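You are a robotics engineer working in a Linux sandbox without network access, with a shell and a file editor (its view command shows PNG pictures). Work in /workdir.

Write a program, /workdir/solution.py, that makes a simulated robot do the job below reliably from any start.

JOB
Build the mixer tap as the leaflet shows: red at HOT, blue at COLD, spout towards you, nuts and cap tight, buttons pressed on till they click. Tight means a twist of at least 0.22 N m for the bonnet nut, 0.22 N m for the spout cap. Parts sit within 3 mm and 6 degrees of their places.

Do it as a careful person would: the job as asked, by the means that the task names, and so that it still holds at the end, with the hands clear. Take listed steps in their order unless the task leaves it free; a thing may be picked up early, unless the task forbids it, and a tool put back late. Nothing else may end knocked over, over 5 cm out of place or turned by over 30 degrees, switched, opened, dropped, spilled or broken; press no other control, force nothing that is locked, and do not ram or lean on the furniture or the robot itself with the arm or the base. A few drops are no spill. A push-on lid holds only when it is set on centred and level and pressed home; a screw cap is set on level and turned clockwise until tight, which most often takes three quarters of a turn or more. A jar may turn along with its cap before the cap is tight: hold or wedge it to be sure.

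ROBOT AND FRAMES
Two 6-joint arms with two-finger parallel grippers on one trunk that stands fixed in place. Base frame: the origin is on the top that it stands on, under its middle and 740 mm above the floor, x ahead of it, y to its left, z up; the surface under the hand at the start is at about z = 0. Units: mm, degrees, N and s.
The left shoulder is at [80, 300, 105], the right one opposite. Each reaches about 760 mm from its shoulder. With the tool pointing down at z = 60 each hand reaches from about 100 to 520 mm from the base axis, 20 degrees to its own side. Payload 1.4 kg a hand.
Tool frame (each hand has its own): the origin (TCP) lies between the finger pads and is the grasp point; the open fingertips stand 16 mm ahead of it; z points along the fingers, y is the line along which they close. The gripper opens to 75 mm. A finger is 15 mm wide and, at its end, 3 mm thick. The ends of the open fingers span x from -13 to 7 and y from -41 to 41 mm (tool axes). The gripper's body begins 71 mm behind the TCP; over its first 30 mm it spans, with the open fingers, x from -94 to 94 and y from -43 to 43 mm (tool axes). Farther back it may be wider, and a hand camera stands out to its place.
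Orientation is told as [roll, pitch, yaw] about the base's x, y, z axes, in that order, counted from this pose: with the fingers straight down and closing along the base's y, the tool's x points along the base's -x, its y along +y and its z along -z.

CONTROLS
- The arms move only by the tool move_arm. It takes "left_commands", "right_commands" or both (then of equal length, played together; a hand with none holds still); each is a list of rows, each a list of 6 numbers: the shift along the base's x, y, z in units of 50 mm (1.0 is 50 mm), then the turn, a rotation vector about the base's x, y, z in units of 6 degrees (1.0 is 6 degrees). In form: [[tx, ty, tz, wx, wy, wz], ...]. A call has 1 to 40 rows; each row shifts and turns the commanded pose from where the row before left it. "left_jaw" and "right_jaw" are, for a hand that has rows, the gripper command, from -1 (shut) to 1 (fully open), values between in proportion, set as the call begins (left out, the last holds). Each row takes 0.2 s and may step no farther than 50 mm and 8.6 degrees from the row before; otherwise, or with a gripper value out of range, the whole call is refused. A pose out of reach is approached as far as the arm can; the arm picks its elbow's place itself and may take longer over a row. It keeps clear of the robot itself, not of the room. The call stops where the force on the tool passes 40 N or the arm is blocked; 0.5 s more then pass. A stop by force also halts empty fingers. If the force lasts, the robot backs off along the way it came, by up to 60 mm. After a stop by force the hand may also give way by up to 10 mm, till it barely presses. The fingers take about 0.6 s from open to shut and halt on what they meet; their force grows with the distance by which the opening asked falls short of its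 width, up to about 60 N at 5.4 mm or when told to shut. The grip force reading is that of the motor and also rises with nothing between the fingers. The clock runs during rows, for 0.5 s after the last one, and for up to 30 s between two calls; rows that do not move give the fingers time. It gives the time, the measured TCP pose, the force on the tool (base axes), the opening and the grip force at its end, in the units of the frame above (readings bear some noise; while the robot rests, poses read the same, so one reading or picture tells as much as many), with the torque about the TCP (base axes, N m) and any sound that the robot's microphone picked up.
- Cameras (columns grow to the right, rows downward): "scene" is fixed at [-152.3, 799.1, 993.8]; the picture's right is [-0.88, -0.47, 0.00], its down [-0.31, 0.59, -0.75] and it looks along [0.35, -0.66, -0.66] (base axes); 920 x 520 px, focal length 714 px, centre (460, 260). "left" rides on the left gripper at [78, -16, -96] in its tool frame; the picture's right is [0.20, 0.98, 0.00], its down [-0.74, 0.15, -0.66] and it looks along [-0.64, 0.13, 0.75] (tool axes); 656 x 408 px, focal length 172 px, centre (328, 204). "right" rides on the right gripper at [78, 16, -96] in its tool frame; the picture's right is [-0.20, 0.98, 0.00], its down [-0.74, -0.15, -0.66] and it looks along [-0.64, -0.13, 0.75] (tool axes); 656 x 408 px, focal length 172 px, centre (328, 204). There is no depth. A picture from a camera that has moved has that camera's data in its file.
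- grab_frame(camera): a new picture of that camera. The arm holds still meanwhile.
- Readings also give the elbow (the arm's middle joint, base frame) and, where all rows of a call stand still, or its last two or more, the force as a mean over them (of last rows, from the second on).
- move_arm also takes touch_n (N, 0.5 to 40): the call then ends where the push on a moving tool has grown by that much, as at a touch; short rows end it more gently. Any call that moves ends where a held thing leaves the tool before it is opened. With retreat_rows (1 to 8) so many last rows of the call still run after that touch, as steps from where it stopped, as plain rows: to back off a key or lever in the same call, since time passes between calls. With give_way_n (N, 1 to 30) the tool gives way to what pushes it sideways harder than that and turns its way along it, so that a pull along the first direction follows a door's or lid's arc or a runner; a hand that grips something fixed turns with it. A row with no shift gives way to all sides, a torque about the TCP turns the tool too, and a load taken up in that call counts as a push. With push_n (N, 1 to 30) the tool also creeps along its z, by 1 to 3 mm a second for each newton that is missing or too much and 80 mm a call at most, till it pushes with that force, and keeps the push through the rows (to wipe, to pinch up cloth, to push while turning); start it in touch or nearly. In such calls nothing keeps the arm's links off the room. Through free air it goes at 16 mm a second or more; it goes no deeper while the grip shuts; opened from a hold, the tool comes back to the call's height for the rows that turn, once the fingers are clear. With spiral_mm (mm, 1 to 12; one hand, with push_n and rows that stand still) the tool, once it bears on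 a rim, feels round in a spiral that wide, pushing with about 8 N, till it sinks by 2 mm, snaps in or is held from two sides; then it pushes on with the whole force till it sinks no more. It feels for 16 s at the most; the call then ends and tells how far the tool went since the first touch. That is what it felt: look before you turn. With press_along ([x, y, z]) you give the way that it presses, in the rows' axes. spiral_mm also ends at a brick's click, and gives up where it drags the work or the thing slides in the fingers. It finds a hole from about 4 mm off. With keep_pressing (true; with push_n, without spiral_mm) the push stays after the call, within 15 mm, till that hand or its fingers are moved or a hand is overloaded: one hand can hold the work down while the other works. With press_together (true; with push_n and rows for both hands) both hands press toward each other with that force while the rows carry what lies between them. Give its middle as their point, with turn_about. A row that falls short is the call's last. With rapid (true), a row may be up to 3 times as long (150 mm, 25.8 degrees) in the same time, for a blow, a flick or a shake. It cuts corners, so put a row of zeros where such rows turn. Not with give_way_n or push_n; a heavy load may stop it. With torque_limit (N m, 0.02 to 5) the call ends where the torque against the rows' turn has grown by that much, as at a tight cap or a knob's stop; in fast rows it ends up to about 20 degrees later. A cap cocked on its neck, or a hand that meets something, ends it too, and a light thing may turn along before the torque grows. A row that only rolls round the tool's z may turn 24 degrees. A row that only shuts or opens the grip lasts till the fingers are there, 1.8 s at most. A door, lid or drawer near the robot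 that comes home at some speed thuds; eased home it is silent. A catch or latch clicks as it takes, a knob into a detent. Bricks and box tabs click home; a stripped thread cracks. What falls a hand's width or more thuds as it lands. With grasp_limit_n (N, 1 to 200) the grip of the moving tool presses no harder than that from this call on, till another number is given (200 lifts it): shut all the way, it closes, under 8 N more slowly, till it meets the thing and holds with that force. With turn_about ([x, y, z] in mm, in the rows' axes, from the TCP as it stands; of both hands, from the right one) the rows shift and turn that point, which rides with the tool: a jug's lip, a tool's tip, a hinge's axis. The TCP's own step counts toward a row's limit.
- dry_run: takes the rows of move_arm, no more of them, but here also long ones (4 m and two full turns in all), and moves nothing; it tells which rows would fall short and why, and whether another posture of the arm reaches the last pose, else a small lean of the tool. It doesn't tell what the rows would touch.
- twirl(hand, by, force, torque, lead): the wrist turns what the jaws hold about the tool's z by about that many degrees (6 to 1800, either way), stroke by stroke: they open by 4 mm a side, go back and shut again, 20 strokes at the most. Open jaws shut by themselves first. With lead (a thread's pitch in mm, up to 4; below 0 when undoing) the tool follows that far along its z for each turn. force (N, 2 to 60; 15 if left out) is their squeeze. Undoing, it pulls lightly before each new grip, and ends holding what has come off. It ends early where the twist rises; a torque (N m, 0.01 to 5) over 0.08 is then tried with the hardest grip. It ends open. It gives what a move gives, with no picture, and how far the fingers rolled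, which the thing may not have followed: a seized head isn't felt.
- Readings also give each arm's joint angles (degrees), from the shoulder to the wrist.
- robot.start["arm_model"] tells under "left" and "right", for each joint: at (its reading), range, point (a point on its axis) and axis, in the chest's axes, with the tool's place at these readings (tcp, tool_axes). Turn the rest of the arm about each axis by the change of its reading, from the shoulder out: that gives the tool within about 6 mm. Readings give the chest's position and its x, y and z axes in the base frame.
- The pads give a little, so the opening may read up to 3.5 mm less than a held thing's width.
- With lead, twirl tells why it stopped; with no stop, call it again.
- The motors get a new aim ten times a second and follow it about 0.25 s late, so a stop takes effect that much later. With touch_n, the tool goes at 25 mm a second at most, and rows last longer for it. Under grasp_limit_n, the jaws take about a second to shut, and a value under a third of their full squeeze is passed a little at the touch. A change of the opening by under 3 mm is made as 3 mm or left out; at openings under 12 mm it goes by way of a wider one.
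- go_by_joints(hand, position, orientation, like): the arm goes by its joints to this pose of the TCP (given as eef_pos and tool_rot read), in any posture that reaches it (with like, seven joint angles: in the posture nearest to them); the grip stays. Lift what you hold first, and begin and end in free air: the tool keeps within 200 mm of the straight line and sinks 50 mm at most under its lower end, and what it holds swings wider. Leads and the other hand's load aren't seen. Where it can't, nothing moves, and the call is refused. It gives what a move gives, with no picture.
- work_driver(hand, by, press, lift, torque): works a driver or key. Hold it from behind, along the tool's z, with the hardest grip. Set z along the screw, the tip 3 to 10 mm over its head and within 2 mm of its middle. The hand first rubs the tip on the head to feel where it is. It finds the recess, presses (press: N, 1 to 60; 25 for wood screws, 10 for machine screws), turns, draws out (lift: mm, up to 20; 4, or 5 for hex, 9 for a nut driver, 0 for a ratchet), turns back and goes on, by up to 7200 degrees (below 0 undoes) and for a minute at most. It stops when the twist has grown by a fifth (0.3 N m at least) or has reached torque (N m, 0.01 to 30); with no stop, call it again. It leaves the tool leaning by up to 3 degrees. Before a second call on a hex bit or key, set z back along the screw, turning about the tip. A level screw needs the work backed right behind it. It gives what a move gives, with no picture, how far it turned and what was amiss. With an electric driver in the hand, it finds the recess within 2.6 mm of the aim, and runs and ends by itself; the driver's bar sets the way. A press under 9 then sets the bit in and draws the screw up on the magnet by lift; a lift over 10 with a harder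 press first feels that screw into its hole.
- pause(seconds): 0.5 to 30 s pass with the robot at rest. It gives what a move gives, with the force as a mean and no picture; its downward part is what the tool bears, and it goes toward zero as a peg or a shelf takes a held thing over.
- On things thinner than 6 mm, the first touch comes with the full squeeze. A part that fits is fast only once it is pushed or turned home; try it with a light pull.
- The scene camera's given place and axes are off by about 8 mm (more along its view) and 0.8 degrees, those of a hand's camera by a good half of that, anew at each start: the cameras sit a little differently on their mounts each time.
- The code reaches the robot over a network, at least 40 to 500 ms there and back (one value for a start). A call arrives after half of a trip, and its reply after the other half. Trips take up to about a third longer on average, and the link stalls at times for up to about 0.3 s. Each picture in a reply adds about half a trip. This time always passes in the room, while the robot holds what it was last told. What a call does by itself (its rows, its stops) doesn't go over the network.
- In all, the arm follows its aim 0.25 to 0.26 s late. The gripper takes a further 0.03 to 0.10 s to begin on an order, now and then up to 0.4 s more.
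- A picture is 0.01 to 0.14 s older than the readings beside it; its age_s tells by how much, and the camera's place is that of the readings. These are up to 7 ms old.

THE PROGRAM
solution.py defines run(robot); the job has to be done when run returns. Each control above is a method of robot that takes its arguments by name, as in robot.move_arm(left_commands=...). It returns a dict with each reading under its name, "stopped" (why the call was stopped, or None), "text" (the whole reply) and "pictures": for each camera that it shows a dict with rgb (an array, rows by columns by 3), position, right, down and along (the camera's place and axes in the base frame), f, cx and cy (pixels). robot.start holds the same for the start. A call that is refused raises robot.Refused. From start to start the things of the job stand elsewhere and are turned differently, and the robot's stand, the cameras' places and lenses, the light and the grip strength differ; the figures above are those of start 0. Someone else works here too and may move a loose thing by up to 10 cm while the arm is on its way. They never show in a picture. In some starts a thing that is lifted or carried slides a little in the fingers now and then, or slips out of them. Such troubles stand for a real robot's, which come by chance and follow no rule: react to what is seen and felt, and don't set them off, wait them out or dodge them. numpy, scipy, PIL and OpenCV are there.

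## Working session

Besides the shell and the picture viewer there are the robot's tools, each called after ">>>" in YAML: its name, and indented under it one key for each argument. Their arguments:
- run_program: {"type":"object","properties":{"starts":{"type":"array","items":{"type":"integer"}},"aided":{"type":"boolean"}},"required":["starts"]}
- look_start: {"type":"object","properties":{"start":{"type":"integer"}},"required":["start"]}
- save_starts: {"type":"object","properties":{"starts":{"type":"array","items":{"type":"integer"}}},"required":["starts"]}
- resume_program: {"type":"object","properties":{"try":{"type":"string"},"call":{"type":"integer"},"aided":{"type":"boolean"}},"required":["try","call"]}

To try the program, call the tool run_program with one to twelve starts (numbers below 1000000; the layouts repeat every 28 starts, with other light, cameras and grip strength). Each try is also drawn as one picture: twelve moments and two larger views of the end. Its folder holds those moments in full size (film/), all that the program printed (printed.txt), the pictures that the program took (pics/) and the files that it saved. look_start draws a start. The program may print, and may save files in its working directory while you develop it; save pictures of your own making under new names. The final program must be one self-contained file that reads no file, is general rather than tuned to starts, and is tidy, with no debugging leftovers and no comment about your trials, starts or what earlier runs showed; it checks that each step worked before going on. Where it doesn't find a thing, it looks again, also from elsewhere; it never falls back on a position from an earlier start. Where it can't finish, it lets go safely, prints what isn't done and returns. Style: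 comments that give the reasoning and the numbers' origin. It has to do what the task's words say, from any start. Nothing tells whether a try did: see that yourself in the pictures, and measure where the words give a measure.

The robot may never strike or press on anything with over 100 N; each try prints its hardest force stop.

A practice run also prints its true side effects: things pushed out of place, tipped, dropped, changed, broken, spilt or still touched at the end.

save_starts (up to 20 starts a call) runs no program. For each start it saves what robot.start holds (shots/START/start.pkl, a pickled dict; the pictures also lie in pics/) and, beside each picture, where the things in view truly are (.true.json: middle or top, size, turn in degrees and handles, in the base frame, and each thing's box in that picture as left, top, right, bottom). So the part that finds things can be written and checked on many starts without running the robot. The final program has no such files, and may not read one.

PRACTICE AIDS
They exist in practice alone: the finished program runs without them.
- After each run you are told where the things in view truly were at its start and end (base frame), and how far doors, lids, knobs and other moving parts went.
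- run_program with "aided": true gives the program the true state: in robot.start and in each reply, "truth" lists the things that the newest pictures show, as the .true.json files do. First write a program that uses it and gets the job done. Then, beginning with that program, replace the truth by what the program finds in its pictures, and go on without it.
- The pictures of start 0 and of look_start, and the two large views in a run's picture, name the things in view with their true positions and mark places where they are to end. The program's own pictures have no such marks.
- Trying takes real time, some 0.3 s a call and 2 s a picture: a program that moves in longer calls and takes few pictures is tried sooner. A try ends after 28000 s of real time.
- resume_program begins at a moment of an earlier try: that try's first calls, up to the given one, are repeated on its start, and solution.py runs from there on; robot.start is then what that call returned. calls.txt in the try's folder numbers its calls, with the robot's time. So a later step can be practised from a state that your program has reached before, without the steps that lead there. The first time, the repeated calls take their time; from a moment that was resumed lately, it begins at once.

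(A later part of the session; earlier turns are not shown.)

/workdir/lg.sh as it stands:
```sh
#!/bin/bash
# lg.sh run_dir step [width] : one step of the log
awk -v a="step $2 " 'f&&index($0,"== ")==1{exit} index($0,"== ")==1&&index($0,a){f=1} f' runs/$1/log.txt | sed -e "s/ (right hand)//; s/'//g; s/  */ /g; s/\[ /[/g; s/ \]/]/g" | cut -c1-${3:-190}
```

View /workdir/v/a.png

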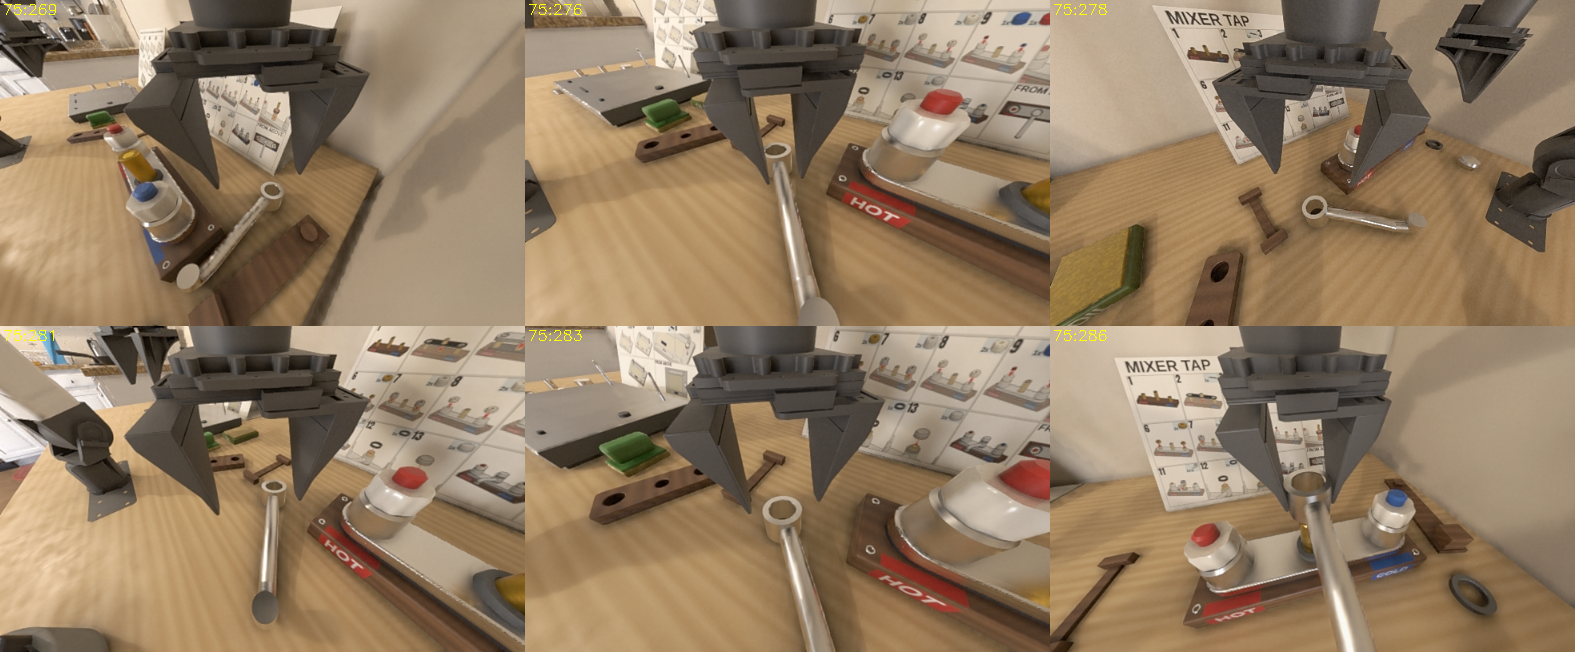

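```bash
cd /workdir && ./lg.sh 025_start177 16 165 | grep -v -E "settle|None|DRY|travel/travel|view_from|park|SEEK|align" | sed -e 's/ sw -*[0-9.]*//; s/ g [0-9.]*//' | head -24; echo ...;  ./lg.sh 025_start177 16 150 | grep -E "PLAN.*cost|!!|FALLEN|DROP" | tail -32
```

```text
== spout 0.0 step 16 call 888 real 1979s
 PLAN right spout [507.7 -422.5 7.6] -> [324.3 -189.4 59.3] cost 22 tips [0. 0. 4.] take 20 15 put 20 15.0 tilt 0 0.2s
 LOOK 293 take/approach spout sup 0.84 at [182.5 -233.8 7.6] tilt [0. 0.] hd -10.8 
 1843 #891 r take/approach 6 tcp [179.8 -234.5 32.6] F [0.1 0.7 -0.1] w 62.9
 LOOK 294 take/approach spout sup 0.78 at [182.5 -233.8 7.6] tilt [0. 0.] hd -10.8 
 1847 #894 r take/take 5 {grasp_limit_n: 200, right_jaw: -1.0} tcp [180.2 -233.7 29.8] F [-2.3 0.1 2.1] w 39.9
 1848 #895 r take/take 4 tcp [180.5 -233.6 40.2] F [0.3 0. -2.1] w 39.9 foot [182.8 -233.3 18.]
 LOOK 295 take/take spout sup 0.89 at [183.2 -233.3 18.2] tilt [0. 0.2] hd -10.4 inhand [3.3 -0.2 22.] -15.2 
 LOOK 296 place/insert spout sup 0.17 at [-0.6 -0.1 126.3] tilt [-0.2 0.1] hd 0.6 inhand [3.3 -0.2 22.] -15.2 {spout: 0.17}
 1862 #908 r insert/touch 14 {touch_n: 10} tcp [-3.1 -0.7 137.1] F [-1.5 -0.3 0.5] w 39.3 foot [1.1 0.4 112.6] stopped in row 3: TOUCH
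 LOOK 300 insert/arrived spout sup 0.33 at [2.3 0.9 112.] tilt [-0.5 -0.3] hd 0.4 inhand [0.6 -0.3 25.6] -13.0 {spout: 0.33}
 1879 #910 r insert/push 3 {push_n: 10, press_along: [0, 0, -1], spiral_mm: 3} tcp [-2.5 -2.3 136.6] F [-0.9 1. 7.1] w 39.3 foot [2.1 -0.8 111.4] the right to
 LOOK 301 insert/arrived spout sup 0.35 at [2.7 0.7 110.6] tilt [-0.6 -1.4] hd 0.3 inhand [-0.4 -0.3 26.5] -11.1 {spout: 0.35}
 1881 #912 r place/insert 4 tcp [-1.5 -2.7 137.4] F [-0.9 -0.3 -2.] w 39.3 foot [4.5 -1.5 111.5]
 LOOK 302 place/insert spout sup 0.34 at [6.1 -2.3 110.8] tilt [-2.1 0.4] hd -0.0 inhand [-1.1 -0.2 27.2] -10.6 {spout: 0.34, bearing ring: 0.38}
 1890 #922 r insert/touch 14 {touch_n: 10} tcp [-5.1 -1.7 123.9] F [-1.6 -1.3 -1.2] w 39.3 foot [0.8 -0.1 97.9] stopped in row 6: TOUCH
 LOOK 306 insert/arrived spout sup 0.32 at [0.7 0.3 98.1] tilt [-0.5 -0.4] hd 0.0 inhand [-1.6 -0.1 26.4] -9.8 {spout: 0.32}
 1907 #924 r insert/push 3 {push_n: 10, press_along: [0, 0, -1], spiral_mm: 3} tcp [-5.7 -3. 122.] F [3. 2.3 7.4] w 39.3 foot [0.9 -0.8 96.5] the right tool w
 LOOK 307 insert/arrived spout sup 0.39 at [0.9 0.4 98.4] tilt [-2.1 -1.8] hd -1.1 inhand [-1.3 -0.1 24.7] -9.5 {spout: 0.39}
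 1909 #926 r place/insert 5 tcp [-14.4 -6.1 134.] F [-1.2 -0.4 -2.5] w 39.3 foot [-10. -5. 109.6]
 LOOK 308 place/insert spout sup 0.35 at [-10.9 -6.9 110.3] tilt [1.2 1.3] hd 1.1 inhand [-0.7 -0.1 23.6] -8.8 {spout: 0.35, bearing ring: 0.36}
 1919 #937 r insert/touch 14 {touch_n: 10} tcp [-6.4 -2.9 131.4] F [-1.8 -0.2 -1.] w 39.3 foot [-1.7 -1.7 107.7] stopped in row 3: TOUCH
 LOOK 312 insert/arrived spout sup 0.32 at [-2.6 -1. 108.3] tilt [-0.3 -0.2] hd 0.5 inhand [-1.5 -0.2 23.7] -7.0 {spout: 0.32}
 1925 #939 r insert/push 3 {push_n: 10, press_along: [0, 0, -1], spiral_mm: 3} tcp [-3.3 -1.6 119.1] F [1.6 1.4 3.4] w 39.3 foot [1. -0.3 95.8] the right tool
...
 PLAN right spout [163.2 7.5 37.2] -> [180. -58. 36.9] cost 12 tips [-60. 0. 28.8] take 0 -85 put 0 -85.0 tilt 0 0.4s
 FALLEN 3 0.6 [181.2 -58.2 34.5] axis [0.03, 0.27, -0.96] hd 131 12s
 FALLEN 6 0.68 [181.2 -58.8 36.2] axis [0.12, 0.16, -0.98] hd 65 15s
!! Trouble: the hand finds no way to mount the spout.
 PLAN left spout [181.4 -58.8 36.5] -> [214. -114. 36.1] cost 15 tips [-60. 0. 28.8] take 185 85 put 185 85.0 tilt 0 0.9s
 PLAN right spout [181.4 -58.8 36.5] -> [214. -114. 36.1] cost 11 tips [-60. 0. 28.8] take 5 -85 put 5 -85.0 tilt 0 0.2s
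 FALLEN 3 0.7 [212.4 -113.2 36.5] axis [0.05, 0.18, -0.98] hd 70 13s
 FALLEN 6 0.7 [212.4 -113.1 36.4] axis [0.05, 0.19, -0.98] hd 70 16s
 PLAN left spout [212.4 -113. 36.1] -> [228. -64. 36.4] cost 10 tips [-60. 0. 28.8] take 180 85 put 180 85.0 tilt 0 0.3s
 PLAN right spout [212.4 -113. 36.1] -> [228. -64. 36.4] cost 12 tips [-60. 0. 28.8] take 0 -85 put 0 -85.0 tilt 0 0.5s
 FALLEN 3 0.67 [228.6 -66.1 35.9] axis [-0.07, 0.18, -0.98] hd 103 14s
 FALLEN 6 0.7 [227.9 -66. 36.5] axis [-0.07, 0.18, -0.98] hd 99 15s
 PLAN left spout [228.4 -66. 36.1] -> [298. 14. 36.7] cost 12 tips [-60. 0. 28.8] take 180 85 put 180 85.0 tilt 0 0.4s
 PLAN right spout [228.4 -66. 36.1] -> [298. 14. 36.7] cost 17 tips [-60. 0. 28.8] take 355 -85 put 355 -85.0 tilt 0 0.9s
 FALLEN 3 0.8 [300.3 12.4 36.2] axis [-0.17, 0.07, -0.98] hd 153 16s
 PLAN left spout [300.2 12.5 36.] -> [308. 28. 37.9] cost 14 tips [-60. 0. 28.8] take 180 85 put 180 85.0 tilt 0 0.7s
 PLAN right spout [300.2 12.5 36.] -> [308. 28. 37.9] cost 15 tips [-60. 0. 28.8] take 180 85 put 180 85.0 tilt 0 1.0s
!! Trouble: the spout slipped out of the fingers.
 FALLEN 3 0.74 [311.9 31.8 36.9] axis [-0.17, -0.08, -0.98] hd -153 15s
 PLAN left spout [311.8 31.7 37.] -> [260. 30. 37.8] cost 16 tips [-60. 0. 28.8] take 0 -85 put 0 -85.0 tilt 0 1.1s
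 PLAN right spout [311.8 31.7 37.] -> [260. 30. 37.8] cost 10 tips [-60. 0. 28.8] take 180 85 put 180 85.0 tilt 0 0.2s
!! Trouble: the spout slipped out of the fingers.
 FALLEN 3 0.6 [300.5 101.4 27.3] axis [0.39, -0.9, -0.21] hd 26 14s
 FALLEN 6 0.59 [300.5 102. 26.1] axis [0.39, -0.9, -0.22] hd 26 15s
 PLAN left spout [300.2 101.8 26.2] -> [224. 36. 45.2] cost 18 tips [-60. 0. 28.8] take 80 -75 put 80 -75.0 tilt 0 0.9s
 PLAN right spout [300.2 101.8 26.2] -> [224. 36. 45.2] cost 17 tips [-60. 0. 28.8] take 260 80 put 260 80.0 tilt 0 0.6s
 FALLEN 3 0.62 [215.7 42.7 18.7] axis [0.91, -0.42, 0.03] hd 69 13s
 FALLEN 6 0.6 [214.4 42.9 21.7] axis [0.91, -0.4, -0.04] hd 70 16s
 PLAN right spout [214.7 43.3 20.9] -> [240. 32. 3.8] cost 40 tips [-60. 0. 28.8] take 300 95 put 300 95.0 tilt 0 0.8s
 FALLEN 3 0.63 [239.9 32. 2.8] axis [-0.07, -0.19, 0.98] hd 78 19s
 FALLEN 6 0.68 [240. 32.2 3.5] axis [-0.08, -0.19, 0.98] hd 78 17s
 PLAN right spout [240. 32.3 3.3] -> [324.3 -189.4 59.3] cost 14 tips [0. 0. 4.] take -10 0 put -10 0.0 tilt 0 0.4s
```

```bash
cd /workdir && python3 cr.py 025_start177 400 spout:90:295,296,300,307:d; cat slides.py | head -30
```

```text
import re,glob,sys,numpy as np
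for f in sorted(glob.glob(f'runs/{sys.argv[1]}*/log.txt')):
    out=[];first=None;push=0
    for l in open(f):
        m=re.search(r'LOOK (\d+) (\S+) (.*?) sup (\S+) at .*inhand \[(.*?)\] (\S+)',l)
        if 'spiral_mm' in l: out.append('SPIRAL:'+name)
        if not m: continue
        v=np.r_[np.array(m[5].split(),float),float(m[6])]; name=m[3]
        if m[2].endswith('/take'): first=v; continue
        if first is None: continue
        d=v-first
        if max(abs(d[0]),abs(d[2]),abs(d[3])/2)>1.3: out.append(f"{name}#{m[1]}{'*' if 'arrived' in m[2] else ''}({d[0]:.1f},{d[2]:.1f},{d[3]:.0f}°)"); first=v
    print(f[5:16],' '.join(out))
```

View /workdir/v/a.png

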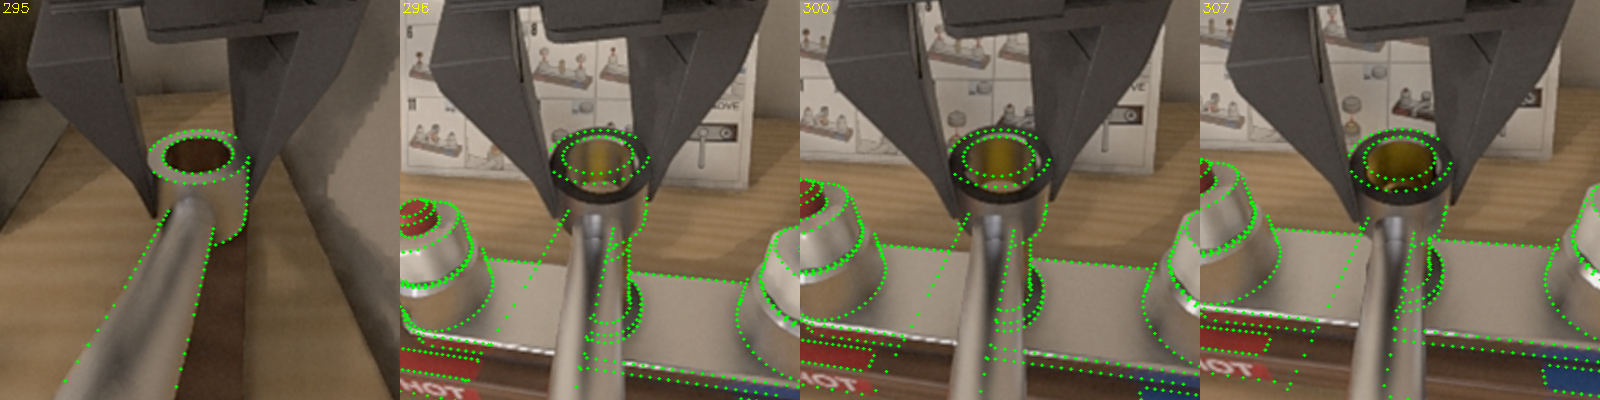

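```bash
cd /workdir && for b in 019 022 024 025; do python3 slides.py $b | sed -e 's/SPIRAL:[a-z]* *[a-z]*//g; s/  */ /g' | awk 'NF>1' | cut -c1-260; done | grep -E '\(' | head -40
```

```text
019_start11 hot cartridge#71*(1.5,-0.6,0°) cold cartridge#85*(1.9,-0.2,0°) hot button#394(-0.4,1.3,0°)
019_start11 base plate#24*(0.2,-1.6,-0°) hot cartridge#61*(1.8,-0.5,0°) cold cartridge#66(-1.5,-1.2,-0°) cold cartridge#81*(1.7,0.4,-1°) spout#237(-0.9,0.3,4°)
019_start11 cold cartridge#111(-1.4,0.5,0°) cold cartridge#122*(1.7,-0.3,1°) tap knob#205(-1.4,1.7,0°)
019_start11 cold cartridge#111*(2.2,-1.1,0°) spout#270(-1.0,1.3,4°)
019_start11 hot cartridge#74*(1.5,-0.6,0°) cold cartridge#106*(1.6,-0.4,-0°)
019_start12 cold cartridge#87*(1.6,0.2,-0°) 
019_start12 base plate#20(2.1,1.2,0°) cold cartridge#81*(1.4,-0.3,0°) tap knob#177(0.0,-2.4,3°) tap knob#183(3.6,6.3,3°) 
019_start12 hot cartridge#63*(1.5,-0.1,-0°) cold cartridge#68(-2.2,-1.6,0°) cold cartridge#77*(2.0,-0.3,-0°) 
019_start12 cold cartridge#106*(1.9,-0.7,0°) spout#253(-0.7,-0.7,3°)
019_start12 hot cartridge#71*(1.9,-0.6,0°) tap knob#190*(-0.9,-1.0,5°) #242*(-1.1,0.9,3°)
019_start13 hot cartridge#144*(1.6,-0.3,0°) cold cartridge#163*(1.7,-0.7,0°)
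022_start14 hot cartridge#62*(2.2,-0.6,-0°) cold cartridge#75*(1.7,0.0,-0°) 
022_start14 hot cartridge#68*(1.5,-0.3,0°) cold cartridge#82*(1.6,0.0,-1°) spout#234(-1.2,0.8,5°)
022_start14 hot cartridge#65*(1.6,-0.6,0°) cold cartridge#77*(1.8,-0.6,-0°) #221*(0.8,16.5,-1°)
022_start14 hot cartridge#61(-2.0,-1.0,-0°) hot cartridge#69*(1.6,-0.5,-0°) cold cartridge#82*(1.7,-0.3,-0°) tap knob#199(-0.1,4.6,2°) diverter#236*(0.7,17.3,-1°) spout#249(-0.6,-0.2,3°)
022_start14 hot cartridge#64*(2.0,0.0,-0°) cold cartridge#69(-1.4,-1.0,1°) cold cartridge#78*(1.6,-0.6,0°) 
022_start14 hot cartridge#69*(-1.1,-1.3,3°) hot cartridge#75*(2.6,1.1,-2°) cold cartridge#89*(2.0,-1.1,0°) spout#237(0.4,-1.4,3°)
022_start15 spout#221(1.0,-1.3,2°) 
022_start15 cold cartridge#78*(1.5,-0.6,0°) spout#234(-1.4,0.8,3°)
022_start15 hot cartridge#61*(1.8,-0.7,0°) cold cartridge#76*(1.4,-0.8,1°) 
022_start15 hot cartridge#68*(1.7,-0.1,-0°) bonnet nut#129*(0.0,-0.8,-3°) diverter#233*(0.5,16.6,-0°) spout#245(0.5,0.0,3°) spout#246(-2.2,-0.5,3°)
022_start16 deck cover#33*(-0.6,-1.6,-1°) hot cartridge#62*(1.6,-0.3,0°) cold cartridge#82*(1.6,0.0,-0°) diverter#246*(0.4,17.1,-0°) spout#260(-0.7,0.0,4°)
024_start14 cold cartridge#69(-2.7,-1.7,0°) cold cartridge#92*(1.8,-0.3,-0°) spout#260(0.6,-1.4,3°)
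024_start14 cold cartridge#129*(1.8,-1.2,1°) diverter#323*(-0.3,17.4,1°) spout#335(-1.4,1.2,4°)
024_start15 bell cover#237(-0.7,1.5,7°) cold button#347*(0.2,-1.0,5°) spout#413(0.3,-1.1,4°)
024_start15 hot cartridge#69*(1.8,-0.4,-0°) cold cartridge#87*(1.5,-0.1,-0°) tap knob#172(1.4,0.1,0°) bearing ring#243(0.5,4.7,0°)
024_start16 hot cartridge#66*(1.8,-0.1,-0°) cold cartridge#94*(1.5,-0.9,1°) cold button#233*(0.0,-0.9,5°) cold button#238*(-0.3,-0.3,5°) 
024_start16 base plate#25*(-1.4,-0.4,-0°) deck cover#40*(-0.8,-1.5,-1°) hot cartridge#69*(1.8,-0.3,0°) cold cartridge#83*(1.7,0.0,-0°) 
024_start16 base plate#26(-2.0,-0.6,-4°)
024_start16 hot cartridge#136*(1.6,-0.9,1°) cold cartridge#167*(1.8,-1.0,1°) bonnet nut#183*(-0.4,-1.7,-0°) 
024_start16 deck cover#45*(-0.9,-2.1,-1°) cold cartridge#93*(1.7,0.3,0°) tap knob#213(1.8,9.5,1°) spout#275(0.1,-0.6,3°)
024_start16 cold cartridge#107*(1.4,-0.3,0°) bell cover#181(0.7,12.0,-0°) hot button#228*(0.6,15.9,-1°)
025_start16 base plate#23*(-0.1,-1.7,-0°) deck cover#34*(-1.2,-1.3,-0°) hot cartridge#68*(1.4,-0.2,0°) cold cartridge#73(-1.3,-1.4,-0°) cold cartridge#79(0.9,-1.3,0°) bonnet nut#128*(-0.2,0.0,3°) bell cover#167(0.2,11.4,-2°) hot button#210(0.7,-0.5,-3°) #316(-
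025_start17 cold cartridge#87*(1.8,-0.3,0°) diverter#263*(0.2,16.8,1°)
025_start17 valve seat#75(0.7,-0.3,3°) hot cartridge#97*(1.4,-0.9,1°) cold cartridge#111*(1.7,0.1,-1°)
025_start17 cold cartridge#88*(1.6,-0.2,-0°) bonnet nut#101*(-0.6,-1.4,-0°) cold button#267(-0.5,13.6,1°) spout#298(0.3,1.7,2°) spout#299(-2.0,1.1,-1°) #301*(-2.0,1.7,3°) #307*(-0.9,-1.8,2°) #313*(1.1,-1.9,1°) #316*(0.3,0.4,4°) spout#398(-0.7,14.3,1°) spout#43
025_start18 hot cartridge#71*(1.4,-0.3,0°) cold cartridge#85*(1.8,-0.2,0°) diverter#211(0.7,0.8,-3°)
025_start18 base plate#24*(-0.3,1.6,1°) hot cartridge#65*(1.5,-0.1,0°) cold cartridge#79*(1.4,-0.8,1°) bonnet nut#89*(-0.8,-0.6,6°) 
```

```bash
cd /workdir; ls; wc -l src/*; cat drop.json
```

```text
ba.pkl
ba.py
build.py
cam0.pkl
cam2.pkl
chk.py
cr.py
dev.py
drop.json
ed.py
ex1.py
ex2.py
ex3.py
ex4.py
ex5.py
ex6.py
ex_head.py
feas.py
fit2.py
frc.py
fs.py
full.py
hook.py
kin.py
lg.sh
mem.py
off1.py
off2.py
off3.py
off4.py
off5.py
off6.py
pics
pnp.py
resume.json
runs
shots
slides.py
smoke.py
solution.py
sp1.py
src
src_v1
src_v2
src_v3
src_v4
src_v5
src_v6
st.py
start0
sv.py
t1.py
t10.py
t11.py
t12.py
t13.py
t14.py
t15.py
t16.py
t17.py
t18.py
t19.py
t2.py
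t20.py
t21.py
t3.py
t4.py
t5.py
t6.py
t7.py
t8.py
t9.py
util.py
v
vis0.py
   124 src/10_base.py
   172 src/20_shapes.py
   124 src/25_parts.py
   437 src/30_vision.py
   293 src/35_find.py
    84 src/40_room.py
   245 src/50_arm.py
   787 src/60_job.py
  2266 total
{"all":0.13,"spout":0.6,"base plate":0.35,"deck cover":0.35}
```

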